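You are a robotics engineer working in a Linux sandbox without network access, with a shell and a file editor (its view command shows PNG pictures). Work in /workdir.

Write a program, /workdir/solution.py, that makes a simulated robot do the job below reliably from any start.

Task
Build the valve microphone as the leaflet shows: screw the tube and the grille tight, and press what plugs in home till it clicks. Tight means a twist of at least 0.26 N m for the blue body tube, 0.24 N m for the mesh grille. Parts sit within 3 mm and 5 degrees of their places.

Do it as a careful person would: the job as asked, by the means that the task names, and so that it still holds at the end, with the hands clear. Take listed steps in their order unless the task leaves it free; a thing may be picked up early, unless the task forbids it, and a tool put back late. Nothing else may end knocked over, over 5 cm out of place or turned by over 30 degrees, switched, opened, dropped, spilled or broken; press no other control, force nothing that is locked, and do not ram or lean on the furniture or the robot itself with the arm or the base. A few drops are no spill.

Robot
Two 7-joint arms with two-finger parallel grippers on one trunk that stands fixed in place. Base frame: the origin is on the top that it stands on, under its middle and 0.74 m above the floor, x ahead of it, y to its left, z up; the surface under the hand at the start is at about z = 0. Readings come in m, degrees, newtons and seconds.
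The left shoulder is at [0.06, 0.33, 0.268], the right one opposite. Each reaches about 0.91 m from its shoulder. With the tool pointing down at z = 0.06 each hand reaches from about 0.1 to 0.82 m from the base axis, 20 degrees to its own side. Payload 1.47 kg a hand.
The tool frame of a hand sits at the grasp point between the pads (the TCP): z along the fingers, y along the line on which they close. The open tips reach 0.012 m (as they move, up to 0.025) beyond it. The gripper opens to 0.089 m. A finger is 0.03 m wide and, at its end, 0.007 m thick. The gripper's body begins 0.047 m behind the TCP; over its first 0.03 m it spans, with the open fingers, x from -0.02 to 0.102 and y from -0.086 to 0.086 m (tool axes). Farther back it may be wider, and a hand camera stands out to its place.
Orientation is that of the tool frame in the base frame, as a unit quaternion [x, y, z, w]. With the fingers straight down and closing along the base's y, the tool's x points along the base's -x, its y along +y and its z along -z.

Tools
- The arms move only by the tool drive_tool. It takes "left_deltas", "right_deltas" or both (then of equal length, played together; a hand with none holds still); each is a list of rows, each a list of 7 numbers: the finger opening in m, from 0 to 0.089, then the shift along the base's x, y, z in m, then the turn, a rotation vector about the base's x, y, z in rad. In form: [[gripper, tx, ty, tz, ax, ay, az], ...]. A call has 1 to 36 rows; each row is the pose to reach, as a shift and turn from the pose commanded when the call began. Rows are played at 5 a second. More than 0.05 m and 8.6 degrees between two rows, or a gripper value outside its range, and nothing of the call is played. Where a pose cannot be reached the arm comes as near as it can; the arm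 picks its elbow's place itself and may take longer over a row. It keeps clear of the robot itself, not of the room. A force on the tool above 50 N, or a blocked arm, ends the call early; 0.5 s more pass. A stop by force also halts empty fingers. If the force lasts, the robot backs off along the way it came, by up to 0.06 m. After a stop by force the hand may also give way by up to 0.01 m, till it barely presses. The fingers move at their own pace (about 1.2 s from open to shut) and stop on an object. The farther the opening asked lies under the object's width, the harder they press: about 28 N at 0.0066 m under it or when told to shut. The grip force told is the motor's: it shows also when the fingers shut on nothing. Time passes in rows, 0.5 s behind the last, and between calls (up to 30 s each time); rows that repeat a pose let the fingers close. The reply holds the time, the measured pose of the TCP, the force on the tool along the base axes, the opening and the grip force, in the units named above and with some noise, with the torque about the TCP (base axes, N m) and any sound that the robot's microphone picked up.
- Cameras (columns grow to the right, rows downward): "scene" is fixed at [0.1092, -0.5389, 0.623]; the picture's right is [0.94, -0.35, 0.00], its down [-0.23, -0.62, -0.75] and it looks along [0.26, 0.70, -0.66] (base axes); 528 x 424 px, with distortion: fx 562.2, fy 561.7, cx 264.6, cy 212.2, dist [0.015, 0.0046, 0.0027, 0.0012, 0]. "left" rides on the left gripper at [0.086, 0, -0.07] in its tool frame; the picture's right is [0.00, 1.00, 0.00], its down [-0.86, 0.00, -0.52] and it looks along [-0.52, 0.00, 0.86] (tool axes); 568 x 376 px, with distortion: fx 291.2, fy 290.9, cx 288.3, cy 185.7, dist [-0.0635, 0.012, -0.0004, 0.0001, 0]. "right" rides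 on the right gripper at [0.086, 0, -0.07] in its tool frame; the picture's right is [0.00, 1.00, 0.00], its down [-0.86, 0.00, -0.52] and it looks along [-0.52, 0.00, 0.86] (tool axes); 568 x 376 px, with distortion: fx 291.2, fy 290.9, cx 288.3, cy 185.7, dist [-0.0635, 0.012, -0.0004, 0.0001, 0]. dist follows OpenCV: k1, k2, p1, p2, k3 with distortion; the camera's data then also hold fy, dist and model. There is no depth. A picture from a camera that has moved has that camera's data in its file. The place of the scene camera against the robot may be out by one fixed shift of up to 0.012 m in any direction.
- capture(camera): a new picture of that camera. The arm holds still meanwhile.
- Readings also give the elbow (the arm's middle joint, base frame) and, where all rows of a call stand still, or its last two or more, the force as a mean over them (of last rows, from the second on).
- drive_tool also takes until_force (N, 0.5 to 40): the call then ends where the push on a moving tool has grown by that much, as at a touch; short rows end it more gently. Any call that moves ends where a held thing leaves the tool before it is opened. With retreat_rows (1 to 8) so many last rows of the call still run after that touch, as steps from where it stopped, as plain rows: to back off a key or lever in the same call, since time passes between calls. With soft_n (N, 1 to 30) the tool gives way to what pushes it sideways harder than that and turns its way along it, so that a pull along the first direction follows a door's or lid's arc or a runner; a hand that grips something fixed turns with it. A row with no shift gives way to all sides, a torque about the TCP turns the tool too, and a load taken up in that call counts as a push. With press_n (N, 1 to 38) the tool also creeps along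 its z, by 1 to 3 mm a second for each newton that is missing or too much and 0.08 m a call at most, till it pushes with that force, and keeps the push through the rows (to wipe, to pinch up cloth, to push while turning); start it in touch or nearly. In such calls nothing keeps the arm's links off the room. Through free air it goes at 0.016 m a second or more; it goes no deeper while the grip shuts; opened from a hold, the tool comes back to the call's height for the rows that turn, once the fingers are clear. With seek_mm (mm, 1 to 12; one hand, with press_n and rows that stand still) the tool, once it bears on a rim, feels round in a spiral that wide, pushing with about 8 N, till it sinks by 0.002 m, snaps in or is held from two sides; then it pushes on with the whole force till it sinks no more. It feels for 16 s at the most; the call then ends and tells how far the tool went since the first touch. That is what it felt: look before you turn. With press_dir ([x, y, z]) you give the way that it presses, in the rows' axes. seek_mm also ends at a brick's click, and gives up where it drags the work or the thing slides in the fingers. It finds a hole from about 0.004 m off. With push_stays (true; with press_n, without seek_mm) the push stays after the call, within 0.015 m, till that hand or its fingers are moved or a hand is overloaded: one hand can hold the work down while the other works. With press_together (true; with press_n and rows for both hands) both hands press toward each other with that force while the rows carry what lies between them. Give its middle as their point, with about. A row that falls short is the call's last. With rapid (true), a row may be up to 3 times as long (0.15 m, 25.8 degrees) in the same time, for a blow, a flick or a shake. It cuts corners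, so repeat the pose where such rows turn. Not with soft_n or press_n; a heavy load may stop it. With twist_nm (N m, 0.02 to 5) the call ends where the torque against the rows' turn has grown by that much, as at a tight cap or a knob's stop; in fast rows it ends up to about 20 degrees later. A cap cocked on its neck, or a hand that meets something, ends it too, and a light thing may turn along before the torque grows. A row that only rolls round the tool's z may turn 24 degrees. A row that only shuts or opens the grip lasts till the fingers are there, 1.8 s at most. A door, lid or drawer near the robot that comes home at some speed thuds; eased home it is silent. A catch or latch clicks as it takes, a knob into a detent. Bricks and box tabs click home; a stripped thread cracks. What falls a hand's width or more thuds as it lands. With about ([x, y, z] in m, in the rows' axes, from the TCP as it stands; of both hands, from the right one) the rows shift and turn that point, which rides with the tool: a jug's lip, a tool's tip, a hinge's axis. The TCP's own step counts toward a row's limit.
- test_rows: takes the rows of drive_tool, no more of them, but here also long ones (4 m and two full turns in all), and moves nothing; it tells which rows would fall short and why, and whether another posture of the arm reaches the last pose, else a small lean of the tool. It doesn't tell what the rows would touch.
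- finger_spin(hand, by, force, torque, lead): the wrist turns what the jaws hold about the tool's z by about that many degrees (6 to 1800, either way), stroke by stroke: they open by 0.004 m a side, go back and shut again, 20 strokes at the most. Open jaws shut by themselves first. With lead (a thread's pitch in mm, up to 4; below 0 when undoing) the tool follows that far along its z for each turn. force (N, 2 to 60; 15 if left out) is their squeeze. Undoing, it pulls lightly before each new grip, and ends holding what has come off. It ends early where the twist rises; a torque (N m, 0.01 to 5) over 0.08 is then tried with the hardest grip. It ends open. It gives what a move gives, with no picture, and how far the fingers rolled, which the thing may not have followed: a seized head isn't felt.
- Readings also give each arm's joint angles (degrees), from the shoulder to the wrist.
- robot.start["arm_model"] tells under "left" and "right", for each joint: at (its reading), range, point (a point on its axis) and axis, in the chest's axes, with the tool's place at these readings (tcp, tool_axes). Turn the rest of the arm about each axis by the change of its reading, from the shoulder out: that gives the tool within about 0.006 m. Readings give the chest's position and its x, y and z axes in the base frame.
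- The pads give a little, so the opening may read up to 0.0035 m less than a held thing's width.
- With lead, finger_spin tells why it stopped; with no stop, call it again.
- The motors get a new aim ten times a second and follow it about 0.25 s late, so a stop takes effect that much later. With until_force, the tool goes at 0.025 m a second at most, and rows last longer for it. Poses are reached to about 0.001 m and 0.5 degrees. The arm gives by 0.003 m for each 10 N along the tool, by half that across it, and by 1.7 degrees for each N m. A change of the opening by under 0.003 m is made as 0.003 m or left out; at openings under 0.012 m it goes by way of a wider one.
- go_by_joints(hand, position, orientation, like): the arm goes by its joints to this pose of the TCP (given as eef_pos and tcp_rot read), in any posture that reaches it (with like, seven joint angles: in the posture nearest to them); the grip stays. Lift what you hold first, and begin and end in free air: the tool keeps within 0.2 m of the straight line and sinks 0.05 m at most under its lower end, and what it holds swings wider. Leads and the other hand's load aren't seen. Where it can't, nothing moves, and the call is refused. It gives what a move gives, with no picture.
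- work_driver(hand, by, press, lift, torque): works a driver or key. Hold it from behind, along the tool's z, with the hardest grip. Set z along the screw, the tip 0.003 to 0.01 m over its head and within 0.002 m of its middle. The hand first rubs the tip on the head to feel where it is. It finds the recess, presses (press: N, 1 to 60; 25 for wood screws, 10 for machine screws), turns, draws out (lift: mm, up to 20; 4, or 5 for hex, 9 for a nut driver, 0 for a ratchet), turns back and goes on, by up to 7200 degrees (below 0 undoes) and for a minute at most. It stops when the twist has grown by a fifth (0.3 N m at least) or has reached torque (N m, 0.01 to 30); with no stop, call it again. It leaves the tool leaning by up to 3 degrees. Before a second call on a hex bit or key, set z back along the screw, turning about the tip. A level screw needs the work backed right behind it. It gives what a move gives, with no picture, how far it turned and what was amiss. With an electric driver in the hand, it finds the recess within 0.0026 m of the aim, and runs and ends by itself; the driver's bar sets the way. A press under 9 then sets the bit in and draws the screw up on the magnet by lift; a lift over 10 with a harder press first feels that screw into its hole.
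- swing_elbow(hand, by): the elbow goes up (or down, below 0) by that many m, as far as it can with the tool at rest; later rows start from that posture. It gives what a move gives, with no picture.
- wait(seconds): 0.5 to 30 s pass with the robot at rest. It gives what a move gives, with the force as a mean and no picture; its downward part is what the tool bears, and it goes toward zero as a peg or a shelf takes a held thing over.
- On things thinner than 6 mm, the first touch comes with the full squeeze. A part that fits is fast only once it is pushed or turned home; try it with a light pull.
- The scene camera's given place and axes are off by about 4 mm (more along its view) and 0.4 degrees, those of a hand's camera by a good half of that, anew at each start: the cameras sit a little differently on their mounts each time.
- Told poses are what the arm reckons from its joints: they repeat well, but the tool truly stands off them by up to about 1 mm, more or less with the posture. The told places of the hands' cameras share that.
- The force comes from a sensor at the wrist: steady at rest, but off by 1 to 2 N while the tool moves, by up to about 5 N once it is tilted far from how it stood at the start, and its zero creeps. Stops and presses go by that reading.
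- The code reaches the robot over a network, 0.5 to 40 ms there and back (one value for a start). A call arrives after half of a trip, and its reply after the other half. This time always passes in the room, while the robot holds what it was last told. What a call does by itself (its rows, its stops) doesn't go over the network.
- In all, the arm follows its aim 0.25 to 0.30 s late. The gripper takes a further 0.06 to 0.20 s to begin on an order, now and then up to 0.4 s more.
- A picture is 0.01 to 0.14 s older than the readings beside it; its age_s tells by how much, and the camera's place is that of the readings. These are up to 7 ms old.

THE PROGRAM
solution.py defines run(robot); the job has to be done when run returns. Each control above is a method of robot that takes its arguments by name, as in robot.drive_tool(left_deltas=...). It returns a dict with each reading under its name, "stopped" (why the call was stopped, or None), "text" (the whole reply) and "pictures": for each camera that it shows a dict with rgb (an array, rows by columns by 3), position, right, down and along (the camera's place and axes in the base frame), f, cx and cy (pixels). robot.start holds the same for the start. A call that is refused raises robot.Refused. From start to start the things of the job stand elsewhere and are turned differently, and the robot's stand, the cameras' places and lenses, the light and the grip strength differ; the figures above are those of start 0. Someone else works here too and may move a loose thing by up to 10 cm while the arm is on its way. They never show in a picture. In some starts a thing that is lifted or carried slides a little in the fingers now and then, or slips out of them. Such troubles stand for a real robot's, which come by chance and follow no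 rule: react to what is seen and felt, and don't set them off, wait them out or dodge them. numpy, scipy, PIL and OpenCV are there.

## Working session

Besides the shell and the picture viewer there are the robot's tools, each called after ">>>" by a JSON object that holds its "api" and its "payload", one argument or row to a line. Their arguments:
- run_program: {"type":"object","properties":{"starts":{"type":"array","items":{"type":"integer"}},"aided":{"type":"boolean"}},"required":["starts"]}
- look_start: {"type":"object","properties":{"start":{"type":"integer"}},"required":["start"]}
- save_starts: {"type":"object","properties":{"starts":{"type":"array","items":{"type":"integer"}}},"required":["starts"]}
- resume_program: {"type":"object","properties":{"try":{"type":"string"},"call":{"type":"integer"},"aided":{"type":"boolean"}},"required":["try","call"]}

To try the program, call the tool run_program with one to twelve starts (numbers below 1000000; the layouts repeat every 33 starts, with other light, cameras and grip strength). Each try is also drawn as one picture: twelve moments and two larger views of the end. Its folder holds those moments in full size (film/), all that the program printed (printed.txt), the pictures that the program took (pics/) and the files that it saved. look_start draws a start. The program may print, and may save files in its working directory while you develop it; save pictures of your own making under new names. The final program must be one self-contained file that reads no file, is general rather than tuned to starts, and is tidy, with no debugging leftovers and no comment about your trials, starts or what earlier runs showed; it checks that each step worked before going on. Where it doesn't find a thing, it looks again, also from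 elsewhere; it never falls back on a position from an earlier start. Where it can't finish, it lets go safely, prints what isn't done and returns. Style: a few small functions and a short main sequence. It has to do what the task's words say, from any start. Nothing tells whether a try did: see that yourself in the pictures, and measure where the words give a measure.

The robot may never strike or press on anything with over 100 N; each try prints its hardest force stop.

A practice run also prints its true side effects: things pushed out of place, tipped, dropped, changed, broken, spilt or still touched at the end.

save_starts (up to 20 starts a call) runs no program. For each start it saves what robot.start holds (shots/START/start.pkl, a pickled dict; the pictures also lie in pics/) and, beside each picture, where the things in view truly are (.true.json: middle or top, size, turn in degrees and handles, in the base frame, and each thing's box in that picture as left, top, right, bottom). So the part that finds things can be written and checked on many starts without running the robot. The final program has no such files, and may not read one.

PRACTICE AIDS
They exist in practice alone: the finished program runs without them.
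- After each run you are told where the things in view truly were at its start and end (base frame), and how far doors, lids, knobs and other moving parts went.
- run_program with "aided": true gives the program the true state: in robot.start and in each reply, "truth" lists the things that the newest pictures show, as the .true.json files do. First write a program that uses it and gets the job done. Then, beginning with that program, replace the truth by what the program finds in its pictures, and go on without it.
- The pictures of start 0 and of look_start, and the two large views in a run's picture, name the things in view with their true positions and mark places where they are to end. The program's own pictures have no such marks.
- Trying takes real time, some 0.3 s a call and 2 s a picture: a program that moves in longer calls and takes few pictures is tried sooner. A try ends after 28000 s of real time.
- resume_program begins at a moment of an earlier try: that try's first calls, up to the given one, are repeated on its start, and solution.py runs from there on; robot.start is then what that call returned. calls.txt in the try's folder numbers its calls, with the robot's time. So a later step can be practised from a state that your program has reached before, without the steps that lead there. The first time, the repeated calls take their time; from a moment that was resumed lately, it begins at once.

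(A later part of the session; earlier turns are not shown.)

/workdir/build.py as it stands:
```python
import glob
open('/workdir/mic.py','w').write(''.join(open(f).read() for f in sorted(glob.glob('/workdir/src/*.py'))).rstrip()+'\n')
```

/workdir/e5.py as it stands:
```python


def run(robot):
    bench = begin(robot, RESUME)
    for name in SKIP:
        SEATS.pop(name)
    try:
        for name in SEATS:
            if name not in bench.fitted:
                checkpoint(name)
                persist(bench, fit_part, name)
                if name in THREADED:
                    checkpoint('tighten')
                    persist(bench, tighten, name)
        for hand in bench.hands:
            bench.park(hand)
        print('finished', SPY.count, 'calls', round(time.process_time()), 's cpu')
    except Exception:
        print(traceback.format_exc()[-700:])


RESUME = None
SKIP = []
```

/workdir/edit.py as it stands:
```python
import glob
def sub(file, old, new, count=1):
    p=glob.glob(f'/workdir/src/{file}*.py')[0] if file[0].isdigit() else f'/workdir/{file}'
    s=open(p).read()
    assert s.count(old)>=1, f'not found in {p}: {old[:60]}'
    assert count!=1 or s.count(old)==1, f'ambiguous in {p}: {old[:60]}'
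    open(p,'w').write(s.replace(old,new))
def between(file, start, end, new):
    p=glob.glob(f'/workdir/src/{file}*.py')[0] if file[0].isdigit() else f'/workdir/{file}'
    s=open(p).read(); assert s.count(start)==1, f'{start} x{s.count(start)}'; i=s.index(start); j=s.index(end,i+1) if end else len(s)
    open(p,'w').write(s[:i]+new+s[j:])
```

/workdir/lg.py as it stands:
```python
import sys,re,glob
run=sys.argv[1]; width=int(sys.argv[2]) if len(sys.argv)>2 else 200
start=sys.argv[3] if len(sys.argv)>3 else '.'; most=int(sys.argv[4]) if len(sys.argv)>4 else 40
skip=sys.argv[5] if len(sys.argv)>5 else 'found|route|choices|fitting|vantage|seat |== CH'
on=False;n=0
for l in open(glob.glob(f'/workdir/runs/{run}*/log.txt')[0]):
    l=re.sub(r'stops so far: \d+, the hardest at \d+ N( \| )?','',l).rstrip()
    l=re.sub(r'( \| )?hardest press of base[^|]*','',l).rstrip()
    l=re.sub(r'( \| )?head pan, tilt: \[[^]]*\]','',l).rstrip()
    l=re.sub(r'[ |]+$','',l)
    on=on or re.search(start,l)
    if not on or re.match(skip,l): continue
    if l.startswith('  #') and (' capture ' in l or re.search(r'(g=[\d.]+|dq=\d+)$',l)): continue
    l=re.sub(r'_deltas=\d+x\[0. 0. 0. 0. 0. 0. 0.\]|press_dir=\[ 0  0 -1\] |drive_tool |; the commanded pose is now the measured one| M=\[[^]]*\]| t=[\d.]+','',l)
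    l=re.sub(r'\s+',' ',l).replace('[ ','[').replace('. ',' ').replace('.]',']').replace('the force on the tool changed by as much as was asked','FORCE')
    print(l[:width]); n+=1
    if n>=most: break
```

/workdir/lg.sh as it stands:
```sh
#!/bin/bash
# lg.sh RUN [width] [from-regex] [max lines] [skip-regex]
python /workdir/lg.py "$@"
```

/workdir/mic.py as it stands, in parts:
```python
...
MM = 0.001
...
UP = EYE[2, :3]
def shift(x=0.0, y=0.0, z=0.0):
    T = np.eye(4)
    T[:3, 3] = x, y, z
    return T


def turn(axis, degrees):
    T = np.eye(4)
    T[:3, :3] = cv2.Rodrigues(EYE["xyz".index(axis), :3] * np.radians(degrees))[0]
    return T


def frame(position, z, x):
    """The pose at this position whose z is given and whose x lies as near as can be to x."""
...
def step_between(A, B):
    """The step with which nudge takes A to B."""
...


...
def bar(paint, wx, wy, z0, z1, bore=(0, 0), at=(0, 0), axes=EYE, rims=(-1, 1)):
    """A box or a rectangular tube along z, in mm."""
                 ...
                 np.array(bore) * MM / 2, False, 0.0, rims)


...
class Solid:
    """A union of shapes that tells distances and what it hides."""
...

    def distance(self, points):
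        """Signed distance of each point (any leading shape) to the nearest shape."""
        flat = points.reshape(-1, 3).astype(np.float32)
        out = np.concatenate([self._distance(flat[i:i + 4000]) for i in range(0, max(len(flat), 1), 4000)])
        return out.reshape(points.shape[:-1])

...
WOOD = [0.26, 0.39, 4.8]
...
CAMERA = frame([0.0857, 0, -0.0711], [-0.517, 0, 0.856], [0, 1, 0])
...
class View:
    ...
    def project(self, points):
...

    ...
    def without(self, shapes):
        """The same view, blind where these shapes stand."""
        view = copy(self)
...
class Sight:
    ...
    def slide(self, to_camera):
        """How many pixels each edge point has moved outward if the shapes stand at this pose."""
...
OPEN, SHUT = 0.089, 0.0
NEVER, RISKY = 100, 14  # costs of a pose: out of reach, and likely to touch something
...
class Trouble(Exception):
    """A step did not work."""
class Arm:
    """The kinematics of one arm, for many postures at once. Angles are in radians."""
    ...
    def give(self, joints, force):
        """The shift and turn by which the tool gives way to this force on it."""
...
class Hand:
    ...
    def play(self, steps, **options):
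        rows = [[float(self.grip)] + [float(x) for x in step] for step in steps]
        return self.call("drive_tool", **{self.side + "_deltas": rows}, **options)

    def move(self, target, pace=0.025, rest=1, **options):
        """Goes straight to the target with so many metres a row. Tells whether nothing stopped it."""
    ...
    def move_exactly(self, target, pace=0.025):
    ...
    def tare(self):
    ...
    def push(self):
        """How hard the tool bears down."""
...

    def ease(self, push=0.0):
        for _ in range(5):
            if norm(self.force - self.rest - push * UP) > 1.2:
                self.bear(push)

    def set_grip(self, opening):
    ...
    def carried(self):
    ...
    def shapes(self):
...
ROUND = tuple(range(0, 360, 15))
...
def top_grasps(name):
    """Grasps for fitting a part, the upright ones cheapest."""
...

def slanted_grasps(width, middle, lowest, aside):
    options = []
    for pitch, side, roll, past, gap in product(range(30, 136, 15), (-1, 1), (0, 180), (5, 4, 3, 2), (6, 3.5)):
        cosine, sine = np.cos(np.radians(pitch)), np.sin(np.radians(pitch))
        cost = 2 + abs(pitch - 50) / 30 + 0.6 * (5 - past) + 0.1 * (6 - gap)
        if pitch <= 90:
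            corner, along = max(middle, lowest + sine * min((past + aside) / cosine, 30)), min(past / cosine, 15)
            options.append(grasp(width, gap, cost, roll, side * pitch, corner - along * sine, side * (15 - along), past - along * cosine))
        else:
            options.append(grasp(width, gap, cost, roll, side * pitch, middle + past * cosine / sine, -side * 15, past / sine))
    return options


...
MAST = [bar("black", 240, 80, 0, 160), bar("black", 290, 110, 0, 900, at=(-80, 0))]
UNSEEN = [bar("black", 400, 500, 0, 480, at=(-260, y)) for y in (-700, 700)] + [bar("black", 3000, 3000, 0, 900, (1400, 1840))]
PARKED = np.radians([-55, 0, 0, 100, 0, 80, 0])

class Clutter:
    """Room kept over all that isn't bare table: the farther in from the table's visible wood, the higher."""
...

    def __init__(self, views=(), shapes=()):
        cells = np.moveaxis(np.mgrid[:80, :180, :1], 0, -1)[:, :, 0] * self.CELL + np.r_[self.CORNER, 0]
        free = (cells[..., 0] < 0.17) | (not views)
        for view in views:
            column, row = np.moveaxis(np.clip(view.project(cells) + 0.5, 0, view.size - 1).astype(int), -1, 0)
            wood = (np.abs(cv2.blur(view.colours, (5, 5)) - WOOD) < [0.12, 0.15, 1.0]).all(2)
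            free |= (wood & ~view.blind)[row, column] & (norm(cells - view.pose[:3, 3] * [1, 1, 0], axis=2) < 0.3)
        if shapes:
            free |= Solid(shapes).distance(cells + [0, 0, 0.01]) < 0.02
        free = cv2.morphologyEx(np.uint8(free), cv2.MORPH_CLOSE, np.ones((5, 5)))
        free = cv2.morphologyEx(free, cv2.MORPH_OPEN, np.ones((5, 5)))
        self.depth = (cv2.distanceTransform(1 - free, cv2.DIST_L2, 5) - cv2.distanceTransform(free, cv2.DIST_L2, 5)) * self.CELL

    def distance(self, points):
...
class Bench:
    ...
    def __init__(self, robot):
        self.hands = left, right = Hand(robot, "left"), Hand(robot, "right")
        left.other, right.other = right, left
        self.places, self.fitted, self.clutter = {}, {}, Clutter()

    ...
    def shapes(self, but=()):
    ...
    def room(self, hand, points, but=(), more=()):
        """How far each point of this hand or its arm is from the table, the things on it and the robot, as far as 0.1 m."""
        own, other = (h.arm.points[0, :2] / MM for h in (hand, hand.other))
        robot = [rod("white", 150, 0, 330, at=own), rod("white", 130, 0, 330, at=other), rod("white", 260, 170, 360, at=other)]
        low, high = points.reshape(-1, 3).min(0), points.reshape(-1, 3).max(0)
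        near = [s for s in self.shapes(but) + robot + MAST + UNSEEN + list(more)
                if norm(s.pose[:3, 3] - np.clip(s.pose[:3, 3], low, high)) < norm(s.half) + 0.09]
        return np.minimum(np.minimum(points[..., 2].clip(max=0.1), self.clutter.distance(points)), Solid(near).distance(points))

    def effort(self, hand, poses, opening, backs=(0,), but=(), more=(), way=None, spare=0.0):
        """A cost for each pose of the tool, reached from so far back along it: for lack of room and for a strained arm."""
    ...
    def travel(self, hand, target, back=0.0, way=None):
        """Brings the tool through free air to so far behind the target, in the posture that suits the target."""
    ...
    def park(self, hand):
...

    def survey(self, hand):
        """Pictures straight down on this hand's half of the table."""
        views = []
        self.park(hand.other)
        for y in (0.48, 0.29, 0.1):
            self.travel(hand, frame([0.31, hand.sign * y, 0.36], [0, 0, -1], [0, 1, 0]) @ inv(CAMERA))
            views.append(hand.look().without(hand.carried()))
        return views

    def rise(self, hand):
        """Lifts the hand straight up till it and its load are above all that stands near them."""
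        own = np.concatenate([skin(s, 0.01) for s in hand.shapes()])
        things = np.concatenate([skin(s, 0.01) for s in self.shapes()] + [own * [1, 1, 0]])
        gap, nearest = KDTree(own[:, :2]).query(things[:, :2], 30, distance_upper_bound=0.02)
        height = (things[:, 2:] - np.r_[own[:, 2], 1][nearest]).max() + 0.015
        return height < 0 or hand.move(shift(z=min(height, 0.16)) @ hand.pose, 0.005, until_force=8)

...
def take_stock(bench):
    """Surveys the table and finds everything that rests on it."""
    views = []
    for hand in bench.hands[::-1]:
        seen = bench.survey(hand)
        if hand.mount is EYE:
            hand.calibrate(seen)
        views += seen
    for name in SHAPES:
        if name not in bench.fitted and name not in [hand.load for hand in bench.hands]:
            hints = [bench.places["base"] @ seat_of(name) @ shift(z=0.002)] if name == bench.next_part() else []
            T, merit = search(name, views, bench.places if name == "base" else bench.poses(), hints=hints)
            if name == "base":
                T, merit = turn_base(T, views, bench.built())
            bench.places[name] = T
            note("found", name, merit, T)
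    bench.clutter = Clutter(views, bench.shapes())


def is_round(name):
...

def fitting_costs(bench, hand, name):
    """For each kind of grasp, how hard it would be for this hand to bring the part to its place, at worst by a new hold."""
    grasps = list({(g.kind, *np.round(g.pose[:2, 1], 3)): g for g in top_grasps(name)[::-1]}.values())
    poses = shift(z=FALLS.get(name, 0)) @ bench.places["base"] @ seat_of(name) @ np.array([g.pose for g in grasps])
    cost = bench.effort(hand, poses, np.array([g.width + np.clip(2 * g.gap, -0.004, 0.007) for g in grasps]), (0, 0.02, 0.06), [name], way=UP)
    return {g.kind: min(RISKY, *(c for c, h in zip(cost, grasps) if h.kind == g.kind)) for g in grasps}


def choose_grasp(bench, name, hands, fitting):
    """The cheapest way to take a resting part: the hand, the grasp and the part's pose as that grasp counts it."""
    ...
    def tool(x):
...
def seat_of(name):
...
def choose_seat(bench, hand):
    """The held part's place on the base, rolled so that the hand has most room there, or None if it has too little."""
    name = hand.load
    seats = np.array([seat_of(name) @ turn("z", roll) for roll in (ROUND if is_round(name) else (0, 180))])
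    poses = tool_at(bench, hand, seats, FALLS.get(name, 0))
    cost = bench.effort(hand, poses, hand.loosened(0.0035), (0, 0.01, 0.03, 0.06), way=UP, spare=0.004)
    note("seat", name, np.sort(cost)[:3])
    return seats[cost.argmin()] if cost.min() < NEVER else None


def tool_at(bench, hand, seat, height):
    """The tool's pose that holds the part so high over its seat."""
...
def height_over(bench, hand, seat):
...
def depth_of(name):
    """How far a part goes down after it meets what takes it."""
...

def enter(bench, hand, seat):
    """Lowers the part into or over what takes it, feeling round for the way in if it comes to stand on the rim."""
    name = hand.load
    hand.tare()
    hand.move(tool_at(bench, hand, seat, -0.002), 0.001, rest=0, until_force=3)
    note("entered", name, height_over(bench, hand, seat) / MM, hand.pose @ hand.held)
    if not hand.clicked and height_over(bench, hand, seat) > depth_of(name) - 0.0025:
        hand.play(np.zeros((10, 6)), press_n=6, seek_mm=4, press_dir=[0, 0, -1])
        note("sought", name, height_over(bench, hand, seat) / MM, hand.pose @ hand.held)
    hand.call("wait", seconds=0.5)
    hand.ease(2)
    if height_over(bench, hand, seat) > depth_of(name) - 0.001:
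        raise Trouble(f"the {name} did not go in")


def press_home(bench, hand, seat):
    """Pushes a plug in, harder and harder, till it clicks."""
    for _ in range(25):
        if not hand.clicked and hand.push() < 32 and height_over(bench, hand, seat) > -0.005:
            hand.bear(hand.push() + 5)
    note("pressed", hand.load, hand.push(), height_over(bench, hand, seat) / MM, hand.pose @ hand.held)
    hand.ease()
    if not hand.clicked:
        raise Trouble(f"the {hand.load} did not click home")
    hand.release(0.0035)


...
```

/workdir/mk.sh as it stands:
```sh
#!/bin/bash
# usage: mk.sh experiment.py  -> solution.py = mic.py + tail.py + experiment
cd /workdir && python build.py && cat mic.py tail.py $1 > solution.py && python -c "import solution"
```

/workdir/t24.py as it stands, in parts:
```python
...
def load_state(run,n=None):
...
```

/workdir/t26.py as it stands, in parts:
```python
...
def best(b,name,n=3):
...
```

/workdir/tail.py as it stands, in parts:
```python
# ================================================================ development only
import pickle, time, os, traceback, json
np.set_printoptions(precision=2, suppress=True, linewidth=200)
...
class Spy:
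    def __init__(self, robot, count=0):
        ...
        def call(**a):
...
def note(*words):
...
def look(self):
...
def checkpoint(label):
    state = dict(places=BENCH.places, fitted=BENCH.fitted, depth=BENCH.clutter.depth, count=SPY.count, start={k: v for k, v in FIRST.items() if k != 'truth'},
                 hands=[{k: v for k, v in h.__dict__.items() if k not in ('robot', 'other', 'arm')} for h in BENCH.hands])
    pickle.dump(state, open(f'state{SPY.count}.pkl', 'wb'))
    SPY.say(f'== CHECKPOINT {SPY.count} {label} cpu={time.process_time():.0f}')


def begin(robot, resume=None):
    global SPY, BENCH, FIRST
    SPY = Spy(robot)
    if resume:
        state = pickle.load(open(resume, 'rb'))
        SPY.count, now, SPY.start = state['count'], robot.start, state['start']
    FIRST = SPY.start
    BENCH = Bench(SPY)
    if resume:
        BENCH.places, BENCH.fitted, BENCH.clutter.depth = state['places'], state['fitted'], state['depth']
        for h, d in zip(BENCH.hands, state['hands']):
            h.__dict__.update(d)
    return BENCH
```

```bash
cd /workdir; for r in 025_start1 025_start7; do echo $r; ./lg.sh $r 230 "CHECKPOINT.*capacitor" 75 "MOVED (cas|yel)|route|vantage|choices|fitting|seen|found [^c]|CHECK" | sed -n '1,/DONE/p' | cut -c1-210; done
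```

```text
025_start1
== CHECKPOINT 149 capacitor cpu=54
looked for capacitor 0.86 c=[405.7 218.1 14 ] tilt=90.3 TRUE [405 218 14] tilt=90 yaw=-60.0
in hand capacitor 0.44 c=[403.7 217.3 45 ] tilt=91.0 c=[403.9 217.7 44.7] tilt=92.2 0.09 TRUE [404 217 44] tilt=90 yaw=-59.0
hand over capacitor 0.00 (10.5, 0) 2.91 [0.25 -0.13 0.16]
in hand capacitor 0.38 c=[248.3 -103.8 149.5] tilt=51.4 c=[248.3 -103.6 149.3] tilt=51.7 0.06 TRUE [247 -104 148] tilt=51 yaw=-76.0
sight load [0.42 0.65 0.47 0.64 0.37] [-0.38 0.24 0.41] [0.01 -0.68 -0.3 ] [0.26 -0.53 -0.54]
in hand capacitor 0.51 c=[248.7 -103.8 148.8] tilt=50.8 c=[248.8 -103.7 149.3] tilt=50.6 0.19 TRUE [248 -104 148] tilt=51 yaw=-76.0
seat capacitor [1.53 1.75 1.96]
== CHECKPOINT 201 held cpu=65
base there capacitor 0.71
in hand capacitor 0.73 c=[372.4 71.9 139.5] tilt=0.2 c=[372.3 71.6 139 ] tilt=0.1 0.25 TRUE [372 72 139] tilt=0 yaw=-7.0
relate capacitor [0.71 0.73 0.84 0.74] [-0.07 0.02 0.5 ] [-0.13 -0.18 -0 ] [0.34 0.63 -0.95] [-0.18 0.07 0.34] [0.53 -1.81 -0.26] c=[372.5 71.9 139 ] tilt=0.4 TRUE [372 72 139] tilt=0 yaw=-7.0
in hand capacitor 0.68 c=[373 71.7 111 ] tilt=0.2 c=[373.2 71.6 110.8] tilt=0.1 0.40 TRUE [372 72 110] tilt=0 yaw=-7.0
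relate capacitor [0.66 0.69 0.81 0.74] [-0.44 0.01 0.54] [-0.17 0.09 -0 ] [0.15 -0.3 0.44] [-0.04 -0.08 0.33] [1 -1.94 0.21] c=[373.4 71.8 110.5] tilt=0.4 TRUE [372 72 110] tilt=0 yaw=-7.0
== CHECKPOINT 225 presented cpu=69
 #227 left_deltas=12x[0 -0.16 -0.2 -11.76 0.11 0.16 0.21] until_force=3 -> p=[373 72.4 139.9] F=[-0.2 0.5 0.7] w=10.7 g=27.9 stopped in row 6 (left hand): FORCE; the commanded pose now lies on the row's line, a
entered capacitor 6.26 c=[373.6 72.2 105 ] tilt=0.1 TRUE [372 72 105] tilt=1 yaw=-7.0
 #228 left press_n=6 seek_mm=4 -> p=[368.9 73.7 132.8] F=[-0.23 -0.06 5.63] w=10.7 g=27.8 the left tool went since the first touch: [-0.0041, 0.0012, -0.0023]
sought capacitor -0.83 c=[369.5 73.3 97.9] tilt=0.4 TRUE [370 73 100] tilt=7 yaw=10.0
pressed capacitor 34.11 -2.54 c=[369.2 73 96.2] tilt=0.1 TRUE [370 73 98] tilt=7 yaw=9.0
TROUBLE the capacitor did not click home
found circuit board 0.80 c=[336.6 173.7 8.4] tilt=92.6 TRUE [336 173 9] tilt=93 yaw=63.0
found capsule 0.80 c=[324 -201.5 14.4] tilt=89.0 TRUE [323 -201 15] tilt=90 yaw=-178.0
seat capacitor [11.55 11.73 11.73]
== CHECKPOINT 309 held cpu=107
base there capacitor 0.71
in hand capacitor 0.63 c=[372.4 72.6 142.3] tilt=5.8 c=[373.6 72.8 139 ] tilt=0.2 0.38 TRUE [372 73 141] tilt=7 yaw=-168.0
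relate capacitor [0.62 0.72 0.74 0.79] [-0.05 0.02 0.13] [0.04 -0.15 0 ] [-0.8 -1.08 0.17] [0.17 -0.14 -0.01] [-0.39 -0.89 1.2 ] c=[372.4 72.6 142.1] tilt=6.0 TRUE [372 73 141] tilt=7 yaw=-168.0
in hand capacitor 0.61 c=[372.3 72.2 111.4] tilt=0.1 c=[372.3 72 111.6] tilt=0.2 0.22 TRUE [372 73 110] tilt=1 yaw=-169.0
relate capacitor [0.59 0.69 0.73 0.76] [-0.38 -0.04 0.5 ] [0.01 0.3 0 ] [-0.06 -0.02 0.24] [0.08 -0.1 0.2 ] [-0.58 -0.73 1.49] c=[372 72.3 110.9] tilt=0.4 TRUE [372 73 110] tilt=1 yaw=-169.0
== CHECKPOINT 334 presented cpu=112
 #336 left_deltas=12x[0 -0.53 -0.63 -11.41 0.04 0.01 -0.21] until_force=3 -> p=[371.5 71.9 137.5] F=[-0.6 -0.2 -0.3] w=10.7 g=27.5 stopped in row 5 (left hand): FORCE; the commanded pose now lies on the row's l
entered capacitor 6.01 c=[372.6 72 104.9] tilt=0.4 TRUE [373 72 105] tilt=1 yaw=-168.0
 #337 left press_n=6 seek_mm=4 -> p=[372.3 73.7 132 ] F=[-0.27 -0.05 5.77] w=10.7 g=27.6 the left tool went since the first touch: [0.0009, 0.0019, -0.0011]
sought capacitor 0.52 c=[373.5 73.3 99.5] tilt=1.1 TRUE [373 73 100] tilt=3 yaw=-162.0
 #350 left_deltas=4x[0 -0.26 0.68 -1.4 0.1 0.12 0.03] -> p=[372.3 73 131 ] F=[2.29 -2.42 16.92] w=10.7 g=28.3 heard: snap
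pressed capacitor 17.08 -0.49 c=[373.4 72.8 98.4] tilt=0.6 TRUE [373 73 99] tilt=3 yaw=-162.0
DONE capacitor c=[372.1 72.1 98.9] tilt=0.3 TRUE [372 73 99] tilt=0 yaw=-162.0
025_start7
== CHECKPOINT 152 capacitor cpu=54
looked for capacitor 0.84 c=[280.4 196.8 14 ] tilt=89.6 TRUE [281 197 14] tilt=90 yaw=-167.0
in hand capacitor 0.44 c=[280.1 199.2 44.4] tilt=91.6 c=[280.5 199 44.7] tilt=92.7 0.09 TRUE [281 199 45] tilt=90 yaw=-167.0
hand over capacitor 0.08 (10.5, 0) 3.19 [0.32 0.19 0.15]
in hand capacitor 0.61 c=[320.1 216.1 146.1] tilt=42.5 c=[320.1 215.8 145.8] tilt=44.5 0.06 TRUE [321 216 146] tilt=43 yaw=-100.0
sight load [0.64 0.75 0.44 0.76 0.38] [-0.3 0.06 0.36] [0 0.23 -0.01] [0.41 -0.59 0.02]
in hand capacitor 0.53 c=[320.2 215.8 146 ] tilt=43.4 c=[320.5 216 146 ] tilt=42.7 0.11 TRUE [321 216 146] tilt=43 yaw=-100.0
seat capacitor [0.04 0.26 0.4 ]
== CHECKPOINT 207 held cpu=64
base there capacitor 0.55
in hand capacitor 0.68 c=[308.6 -48.4 138.1] tilt=0.3 c=[308.4 -48.2 137.9] tilt=0.2 0.37 TRUE [309 -48 138] tilt=0 yaw=170.0
relate capacitor [0.57 0.56 0.8 0.62] [-0.66 0.05 0.59] [-0.02 0.1 -0 ] [-1.3 0.28 0.53] [-0.07 0.06 -0.29] [-0.37 -1.68 -0.25] c=[308 -48.4 137.5] tilt=0.4 TRUE [309 -48 138] tilt=0 yaw=170.0
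in hand capacitor 0.61 c=[307.7 -47.6 110.9] tilt=0.3 c=[307 -47.7 110.2] tilt=0.1 0.44 TRUE [308 -48 110] tilt=0 yaw=170.0
relate capacitor [0.5 0.52 0.73 0.57] [-0.94 0.02 0.94] [-0.18 -0.1 0 ] [0.03 -0.37 -0.09] [-0.12 0.15 -0.16] [-0.75 -1.75 -0.07] c=[306.8 -47.6 110 ] tilt=0.4 TRUE [308 -48 110] tilt=0 yaw=170.0
== CHECKPOINT 228 presented cpu=69
 #230 left_deltas=12x[0 -0.11 0.14 -11.57 0.24 0.17 0.06] until_force=3 -> p=[307.6 -48.2 139.6] F=[0.3 0.4 0.3] w=10.8 g=28.4 stopped in row 5 (left hand): FORCE; the commanded pose now lies on the row's line,
entered capacitor 6.37 c=[307.1 -48 104.1] tilt=0.3 TRUE [308 -48 104] tilt=0 yaw=170.0
 #231 left press_n=6 seek_mm=4 -> p=[302.9 -46.3 133.1] F=[0.6 0.38 6.08] w=10.8 g=27.5 the left tool went since the first touch: [-0.0049, 0.0019, -0.0019]
sought capacitor -0.13 c=[302.4 -46.2 97.6] tilt=0.6 TRUE [306 -47 100] tilt=8 yaw=-166.0
pressed capacitor 25.86 -5.33 c=[300.1 -46.5 92.4] tilt=0.1 TRUE [304 -47 98] tilt=13 yaw=-170.0
TROUBLE the capacitor did not click home
found circuit board 0.80 c=[398.8 219.9 9.4] tilt=90.0 TRUE [399 220 10] tilt=90 yaw=101.0
found capsule 0.81 c=[328.8 -323.1 15.4] tilt=88.3 TRUE [328 -322 15] tilt=90 yaw=81.0
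seat capacitor [0.01 0.02 0.09]
== CHECKPOINT 311 held cpu=107
base there capacitor 0.64
in hand capacitor 0.61 c=[304.1 -47.6 144.7] tilt=12.5 c=[307.6 -47.9 138.4] tilt=0.3 0.37 TRUE [305 -47 144] tilt=12 yaw=10.0
relate capacitor [0.45 0.65 0.74 0.62] [-0.38 0.02 0.53] [-0.08 0.34 0.02] [-0.02 0.33 -0.28] [0.06 0.03 0.06] [0.37 -1.37 -0.17] c=[304.5 -47.6 144.1] tilt=12.8 TRUE [305 -47 144] tilt=12 yaw=10.0
in hand capacitor 0.63 c=[307.8 -47.7 110.8] tilt=0.6 c=[308.2 -47.7 110.2] tilt=0.4 0.30 TRUE [308 -47 110] tilt=1 yaw=10.0
relate capacitor [0.43 0.54 0.76 0.53] [-0.79 -0.07 1.09] [0.06 0.61 -0.01] [0.59 -0.04 0.04] [0.02 -0.14 0.39] [0.67 -1.61 -0.44] c=[308.8 -47.9 109.9] tilt=0.5 TRUE [308 -47 110] tilt=1 yaw=10.0
== CHECKPOINT 333 presented cpu=112
 #335 left_deltas=12x[0 0.78 0.04 -11.78 -0.16 0.27 0.44] until_force=3 -> p=[303.8 -47.3 129.7] F=[0.3 -0.1 0.9] w=10.8 g=27.6 stopped in row 9 (left hand): FORCE; the commanded pose now lies on the row's line
entered capacitor 2.07 c=[308.6 -47.9 99.8] tilt=0.2 TRUE [308 -47 100] tilt=1 yaw=10.0
 #343 left_deltas=4x[0 -0.15 0.73 -1.55 0.14 0.09 0.03] -> p=[303.5 -47.3 128.2] F=[2.97 -3.35 13.46] w=10.8 g=27.8 heard: snap
pressed capacitor 13.11 0.58 c=[308.4 -47.9 98.3] tilt=0.1 TRUE [308 -47 99] tilt=1 yaw=10.0
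DONE capacitor c=[308.7 -47.8 97.7] tilt=0.1 TRUE [308 -48 99] tilt=0 yaw=10.0
```

```bash
cd /workdir; python - <<'E'
from edit import *
sub('50','''    def ease(self, push=0.0):''','''    def slide(self, push, x, y):
        """Shifts the tool sideways while it bears down that hard."""
        step = self.arm.give(self.joints, (self.push() - push) * UP) + [x, y, 0, 0, 0, 0]
        self.play([step / 2, step, step, step])

    def ease(self, push=0.0):''')
between('80','def enter(','def press_home','''def enter(bench, hand, seat):
    """Lowers the part into or over what takes it. Where it comes to stand on the rim, it slides round in a spiral."""
    name = hand.load
    hand.tare()
    hand.move(tool_at(bench, hand, seat, -0.002), 0.001, rest=0, until_force=3)
    hand.call("wait", seconds=0.5)
    note("entered", name, height_over(bench, hand, seat) / MM, hand.pose @ hand.held)
    inside = min(depth_of(name) - 0.0018, max(height_over(bench, hand, seat) - 0.0015, depth_of(name) - 0.003))
    angles = np.sqrt(17.5 * np.arange(60))
    steps = list(np.diff(0.08 * MM * angles * np.exp(1j * angles)))
    for count in range(90):
        if hand.clicked or height_over(bench, hand, seat) < inside:
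            note("sought", name, count, len(steps), height_over(bench, hand, seat) / MM, hand.pose @ hand.held)
            return hand.ease(2)
        step = steps.pop(0) if steps and hand.push() > 1.5 else 0
        hand.slide(2.8, step.real, step.imag)
    raise Trouble(f"the {name} did not go in")


''')
sub('60','''+ [bar("black", 3000, 3000, 0, 900, (1400, 1840))]''','''+ [bar("black", 3000, 3000, 0, 900, (1400, 1840))]
SHELF = [bar("black", 600, 2000, 760, 900, at=(700, 0))]''')
sub('60','robot + MAST + UNSEEN +','robot + MAST + UNSEEN + SHELF +')
between('60','    def __init__(self, views=(), shapes=()):','    def distance','''    def __init__(self):
        self.cells = np.moveaxis(np.mgrid[:80, :180, :1], 0, -1)[:, :, 0] * self.CELL + np.r_[self.CORNER, 0]
        self.bare, self.depth = self.cells[..., 0] < 0.17, np.full((80, 180), -1.0)

    def update(self, views, shapes):
        for view in views:
            column, row = np.moveaxis(np.clip(view.project(self.cells) + 0.5, 0, view.size - 1).astype(int), -1, 0)
            wood = (np.abs(cv2.blur(view.colours, (5, 5)) - WOOD) < [0.12, 0.15, 1.0]).all(2)
            self.bare |= (wood & ~view.blind)[row, column] & (norm(self.cells - view.pose[:3, 3] * [1, 1, 0], axis=2) < 0.3)
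        free = self.bare | (Solid(shapes).distance(self.cells + [0, 0, 0.01]) < 0.02)
        free = cv2.morphologyEx(np.uint8(free), cv2.MORPH_CLOSE, np.ones((5, 5)))
        free = cv2.morphologyEx(free, cv2.MORPH_OPEN, np.ones((5, 5)))
        self.depth = (cv2.distanceTransform(1 - free, cv2.DIST_L2, 5) - cv2.distanceTransform(free, cv2.DIST_L2, 5)) * self.CELL

''')
sub('70','bench.clutter = Clutter(views, bench.shapes())','bench.clutter.update(views, bench.shapes())\n    bench.surveys += 1')
sub('60','self.places, self.fitted, self.clutter = {}, {}, Clutter()','self.places, self.fitted, self.clutter, self.surveys = {}, {}, Clutter(), 0')
between('60','    def survey(self, hand):','    def rise','''    def survey(self, hand):
        """Pictures straight down on this hand's half of the table, each time with the fingers hiding something else."""
        views = []
        self.park(hand.other)
        if not hand.load:
            hand.set_grip(OPEN)
        roll = (0, -40, 40)[self.surveys % 3] * hand.sign
        for y in (0.48, 0.29, 0.1):
            self.travel(hand, frame([0.31, hand.sign * y, 0.36], [0, 0, -1], [0, 1, 0]) @ turn("z", roll) @ inv(CAMERA))
            views.append(hand.look().without(hand.carried()))
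        return views

''')
sub('tail.py',"depth=BENCH.clutter.depth, count","depth=BENCH.clutter.depth, bare=BENCH.clutter.bare, count")
sub('tail.py',"        for h, d in zip(BENCH.hands, state['hands']):","        BENCH.clutter.bare, BENCH.surveys = state.get('bare', state['depth'] < 0), 1\n        for h, d in zip(BENCH.hands, state['hands']):")
E
cat > e7.py <<'E'


def run(robot):
    bench = begin(robot, RESUME)
    hand = next(h for h in bench.hands if h.load)
    name = hand.load
    seats = [seat_of(name) @ turn('z', r) for r in ROUND]
    seat = min(seats, key=lambda s: norm(step_between(tool_at(bench, hand, s, 0), hand.pose)[3:]))
    for dx, dy in ((0, 0), (1, 0), (0, 1), (-1, 0), (0, -1), (0, 0)):
        s = shift(dx * MM, dy * MM) @ seat
        hand.move_exactly(tool_at(bench, hand, s, depth_of(name) + 0.003))
        try:
            enter(bench, hand, s)
        except Trouble as t:
            note(t)
        hand.look()
        note('after', name, hand.pose @ hand.held, (hand.pose @ hand.held - bench.places['base'] @ seat)[:3, 3] / MM)
        hand.move(shift(z=0.008) @ hand.pose, 0.003)


RESUME = '/workdir/runs/025_start1/state225.pkl'
E
./mk.sh e7.py; python - <<'E'
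from t24 import *
b=load_state('025_start7',20)
E
python - <<'E'
from t24 import *
b=load_state('025_start7',200)
for h in b.hands:
  for roll in (0,-40,40):
    P=np.array([frame([0.31, h.sign * y, 0.36], [0, 0, -1], [0, 1, 0]) @ turn("z", roll*h.sign) @ inv(CAMERA) for y in (0.48,0.29,0.1)])
    print(h.side,roll,b.effort(h,P,OPEN).round(1))
E
```

```text
left 0 [0.  0.8 0. ]
left -40 [1.1 0.  0.1]
left 40 [0.  0.1 1. ]
right 0 [0.  0.8 0. ]
right -40 [1.1 0.  0.1]
right 40 [0.  0.1 1. ]
```

>>> {"api": "resume_program", "payload": {
  "try": "025_start1",
  "call": 225,
  "aided": true
}}

```text
start 1: the program ran to its end; ended at 505 s after 118 calls; force stops 0; side effects: mk can is still touched; picture: runs/028_start1/film.png
truly, at the start (base frame, m): microphone base middle [0.364, 0.062, 0.042], turned 3.0 degrees; rubber ring middle [0.421, 0.279, 0.011], turned 2.0 degrees; brass ring middle [0.259, -0.096, 0.013], turned -95.0 degrees; copper transformer middle [0.297, 0.257, 0.016], turned 121.0 degrees; red capacitor middle [0.405, 0.218, 0.014], turned -60.0 degrees; glass valve middle [0.258, 0.415, 0.008], turned 124.0 degrees; circuit board middle [0.336, 0.173, 0.009], turned 63.0 degrees; blue body tube middle [0.437, -0.121, 0.031], turned -74.0 degrees; gold capsule middle [0.323, -0.201, 0.015], turned -178.0 degrees; mesh grille middle [0.332, -0.382, 0.027], turned -60.0 degrees; metal post middle [0.37, -0.197, 0.072], turned -90.0 degrees; pop screen middle [0.37, -0.28, 0.062], turned -90.0 degrees; microphone leaflet middle [0.598, -0.003, 0.133], turned -91.0 degrees; purple parts board middle [0.31, -0.205, 0.017], turned -90.0 degrees; beige parts board middle [0.31, 0.285, 0.011], turned -90.0 degrees; cassette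 case middle [0.663, -0.304, 0.026], turned -93.0 degrees
truly, at the end (base frame, m): microphone base middle [0.364, 0.062, 0.042], turned 3.0 degrees; rubber ring middle [0.421, 0.279, 0.011], turned 2.0 degrees; brass ring middle [0.259, -0.096, 0.013], turned -95.0 degrees; copper transformer middle [0.355, 0.073, 0.092], turned -92.0 degrees; red capacitor middle [0.371, 0.073, 0.109], turned -7.0 degrees; glass valve middle [0.258, 0.415, 0.008], turned 124.0 degrees; circuit board middle [0.336, 0.173, 0.009], turned 63.0 degrees; blue body tube middle [0.437, -0.121, 0.031], turned -74.0 degrees; gold capsule middle [0.323, -0.201, 0.015], turned -178.0 degrees; mesh grille middle [0.332, -0.382, 0.027], turned -60.0 degrees; metal post middle [0.37, -0.197, 0.072], turned -90.0 degrees; pop screen middle [0.37, -0.28, 0.062], turned -90.0 degrees; microphone leaflet middle [0.598, -0.003, 0.133], turned -91.0 degrees; beige parts board middle [0.31, 0.285, 0.011], turned -90.0 degrees; purple parts board middle [0.31, -0.205, 0.017], turned -90.0 degrees; cassette case middle [0.663, -0.304, 0.026], turned -93.0 degrees
```

```bash
cd /workdir; grep -v "^  #" runs/028_start1/log.txt | cut -c1-160; grep "^  #" runs/028_start1/log.txt | sed -n 4,26p | sed 's/drive_tool//; s/M=.*//' | cut -c1-150
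```

```text
entered capacitor 6.46 c=[374.   72.  105.2] tilt=0.4 TRUE [373.  72. 105.] tilt=1 yaw=-7.0
sought capacitor 3 59 4.36 c=[372.9  72.9 103.1] tilt=0.1 TRUE [372.  73. 103.] tilt=1 yaw=-7.0
after capacitor c=[372.9  73.  100.8] tilt=0.5 [-0.65  1.13  2.06] TRUE [372.  73. 101.] tilt=1 yaw=-7.0
entered capacitor 7.06 c=[373.7  70.9 105.8] tilt=0.4 TRUE [372.  71. 106.] tilt=0 yaw=-7.0
sought capacitor 15 48 4.56 c=[372.6  73.1 103.3] tilt=0.2 TRUE [372.  73. 103.] tilt=1 yaw=-7.0
after capacitor c=[372.8  73.3 101.1] tilt=0.2 [-0.61  1.43  2.36] TRUE [372.  73. 101.] tilt=1 yaw=-7.0
entered capacitor 7.07 c=[375.   71.8 105.8] tilt=0.3 TRUE [374.  72. 106.] tilt=1 yaw=-7.0
sought capacitor 5 57 4.36 c=[373.4  72.7 103.1] tilt=0.3 TRUE [372.  73. 103.] tilt=1 yaw=-7.0
after capacitor c=[372.9  73.2 101. ] tilt=0.6 [-0.66  1.32  2.26] TRUE [372.  73. 101.] tilt=1 yaw=-7.0
entered capacitor 1.36 c=[373.1  72.6 100.1] tilt=0.4 TRUE [372.  73. 100.] tilt=1 yaw=-6.0
sought capacitor 0 59 1.36 c=[373.1  72.6 100.1] tilt=0.4 TRUE [372.  73. 100.] tilt=1 yaw=-6.0
after capacitor c=[372.7  72.8 100. ] tilt=0.3 [-0.8   0.68  1.26] TRUE [372.  73. 100.] tilt=1 yaw=-6.0
entered capacitor 7.06 c=[372.5  71.5 105.8] tilt=0.3 TRUE [371.  71. 106.] tilt=1 yaw=-6.0
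sought capacitor 5 59 4.16 c=[372.2  73.  102.9] tilt=0.3 TRUE [371.  73. 103.] tilt=1 yaw=-6.0
after capacitor c=[372.2  73.  100.9] tilt=0.2 [-1.22  1.13  2.16] TRUE [371.  73. 101.] tilt=1 yaw=-6.0
entered capacitor 6.97 c=[373.6  71.9 105.7] tilt=0.3 TRUE [373.  72. 105.] tilt=2 yaw=-6.0
sought capacitor 4 58 4.56 c=[372.1  72.6 103.3] tilt=0.3 TRUE [371.  73. 103.] tilt=1 yaw=-7.0
after capacitor c=[372.5  73.  101.9] tilt=0.5 [-1.05  1.13  3.16] TRUE [371.  73. 102.] tilt=1 yaw=-7.0
  #229 t=365.0  left_deltas=2x[0.   0.26 0.06 0.32 0.07 0.09 0.13] -> p=[374.1  72.8 143.4] F=[-0.4 -0.4  0. ] 
  #230 t=366.6 wait seconds=1 -> p=[440.   24.2 121.1] F=[ 0.08 -0.28  0.05] 
  #231 t=368.1  left_deltas=12x[  0.    -1.16  -0.6  -11.76  -0.11  -0.31  -0.24] until_force=3 -> p=[373.7  72.2 140.1] F=[-0.3  0.3  0.2] 
  #232 t=369.2 wait seconds=0.5 -> p=[440.   24.2 121.1] F=[ 0.08 -0.26  0.04] 
  #233 t=370.6  left_deltas=4x[ 0.   -0.43  0.35 -0.86  0.07  0.08 -0.  ] -> p=[372.7  72.6 139.1] F=[0.1  0.03 0.09] 
  #234 t=371.9  left_deltas=4x[ 0.   -0.46  0.38 -0.92  0.07  0.09 -0.  ] -> p=[372.7  72.9 138.6] F=[ 1.33 -0.08  0.53] 
  #235 t=373.3  left_deltas=4x[ 0.   -0.39  0.32 -0.77  0.06  0.07 -0.  ] -> p=[372.4  73.1 138. ] F=[ 2.12 -0.46  0.98] 
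  #236 t=374.6  left_deltas=4x[ 0.    0.67  0.08  0.09 -0.03 -0.04  0.04] -> p=[372.6  73.  137.9] F=[ 1.29 -0.45  0.29] 
  #237 t=376.0  left_deltas=4x[ 0.    0.26  0.17 -0.29  0.01  0.01  0.03] -> p=[373.1  73.6 137.7] F=[ 0.07 -1.77  0.08] 
  #238 t=377.4  left_deltas=4x[ 0.   -0.22 -0.27 -0.38  0.01  0.02 -0.03] -> p=[372.9  73.5 136.7] F=[ 0.1  -1.21  0.49] 
  #239 t=378.8  left_deltas=4x[ 0.   -0.13 -0.13 -0.31  0.01  0.02 -0.02] -> p=[372.8  73.5 136.6] F=[ 0.15 -1.13  0.12] 
  #240 t=380.2  left_deltas=4x[ 0.   -0.18 -0.05 -0.44  0.02  0.03 -0.01] -> p=[372.5  73.1 136.5] F=[ 0.6  -1.42  0.09] 
  #241 t=381.2 wait seconds=0.5 -> p=[440.   24.2 121.1] F=[ 0.06 -0.24  0.08] 
  #242 capture left
  #243 t=382.7  left_deltas=4x[0. 0. 0. 8. 0. 0. 0.] -> p=[372.4  73.6 144.2] F=[-0.2  0.  -0.1] 
  #244 t=383.9  left_deltas=3x[ 0.    0.6  -2.4  -1.06 -0.45 -0.44 -0.13] -> p=[373.5  70.5 143.2] F=[-0.17 -0.17 -0.03] 
  #245 t=384.9  left_deltas=2x[ 0.   -0.3   0.42 -0.04  0.2   0.03  0.13] -> p=[372.3  71.  143.3] F=[-0.2  0.   0. ] 
  #246 t=385.8  left_deltas=2x[ 0.    0.42  0.12 -0.1  -0.14  0.15 -0.15] -> p=[373.1  71.7 143.1] F=[-0.3 -0.1  0.1] 
  #247 t=386.8  left_deltas=2x[ 0.   -0.06 -0.3   0.02  0.2   0.03  0.13] -> p=[373.1  71.5 143.1] F=[-0.1 -0.2  0.1] 
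  #248 t=388.3 wait seconds=1 -> p=[440.   24.2 121.1] F=[ 0.07 -0.21  0.03] 
  #249 t=389.8  left_deltas=12x[  0.    -0.1   -0.4  -11.46  -0.34  -0.2   -0.25] until_force=3 -> p=[373.3  70.9 140.7] F=[-0.1 -0.3  0.5] 
  #250 t=390.8 wait seconds=0.5 -> p=[440.   24.2 121.1] F=[ 0.07 -0.22  0.06] 
  #251 t=392.2  left_deltas=4x[ 0.   -0.41  0.34 -0.83  0.07  0.08 -0.  ] -> p=[372.8  71.1 140.6] F=[ 1.18 -0.23  2.15] 
```

```bash
cd /workdir; python - <<'E'
from edit import *
sub('55','''    for pitch, side, roll, past, gap in product(range(30, 136, 15), (-1, 1), (0, 180), (5, 4, 3, 2), (6, 3.5)):
        cosine, sine = np.cos(np.radians(pitch)), np.sin(np.radians(pitch))
        cost = 2 + abs(pitch - 50) / 30 + 0.6 * (5 - past) + 0.1 * (6 - gap)
''','''    for pitch, side, half, skew, past, gap in product(range(30, 136, 15), (-1, 1), (0, 180), (0, -12, 12, -24, 24), (5, 4, 3, 2), (6, 3.5)):
        cosine, sine, roll = np.cos(np.radians(pitch)), np.sin(np.radians(pitch)), half + skew
        cost = 2 + abs(pitch - 50) / 30 + 0.6 * (5 - past) + 0.1 * (6 - gap) + 3 * abs(skew) ** 0.4
''')
sub('55','def slanted_grasps(width, middle, lowest, aside):\n','def slanted_grasps(width, middle, lowest, aside):\n    """The skewed ones among these only serve to bring a part out into the open."""\n')
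sub('70',"for g in top_grasps(name)[::-1]}.values())","for g in top_grasps(name)[::-1] if is_square(name, g.pose)}.values())")
sub('70','''def fitting_costs(''','''def is_square(name, tool):
    """Whether the fingers of a tool at this pose on the part lie flat on it."""
    return is_round(name) or np.abs(tool[:2, 1]).max() > 0.99


def fitting_costs(''')
sub('80',"    return seats[cost.argmin()] if cost.min() < NEVER else None","    return seats[cost.argmin()] if cost.min() < NEVER and is_square(name, inv(hand.held)) else None")
E
python build.py; cat > t30.py <<'E'
from t26 import *
b=load_state('021')
for n in ('transformer','capacitor','valve'): del b.places[n]
name='circuit board'
best(b,name,3)
import time; t=time.time()
f={h:fitting_costs(b,h,name) for h in b.hands}
h,g,T=choose_grasp(b,name,b.hands,f); print(h.side,g.kind,g.cost,(T@g.pose)[:3,2],time.time()-t)
E
export OMP_NUM_THREADS=1 OPENBLAS_NUM_THREADS=1; python t30.py
```

```text
circuit board [423. 138.  10.] [0.11 0.99 0.01] 624
  left (22, -105) 16.3 eff 0.0 [ 0.01  0.27 -0.96] strain 0.0
  left (22, 105) 16.3 eff 0.0 [ 0.01  0.27 -0.96] strain 0.0
  left (22, -105) 16.6 eff 0.0 [ 0.01  0.27 -0.96] strain 0.0
  right (22, -75) 15.6 eff 0.0 [-0.05 -0.24 -0.97] strain 0.0
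  right (22, 75) 15.6 eff 0.0 [-0.05 -0.24 -0.97] strain 0.0
  right (22, 105) 16.3 eff 0.0 [ 0.01  0.27 -0.96] strain 0.0
right (22, -75) 15.578948081129354 [-0.05 -0.24 -0.97] 1.149479627609253
```

```bash
cd /workdir
sed -i 's/print(traceback.format_exc()\[-700:\])/print(traceback.format_exc()[-700:] if not isinstance(sys.exc_info()[1], Trouble) else sys.exc_info()[1])/' e5.py; sed -i 's/^import pickle, time/import sys, pickle, time/' tail.py; ./mk.sh e5.py && echo ok
```

```text
ok
```

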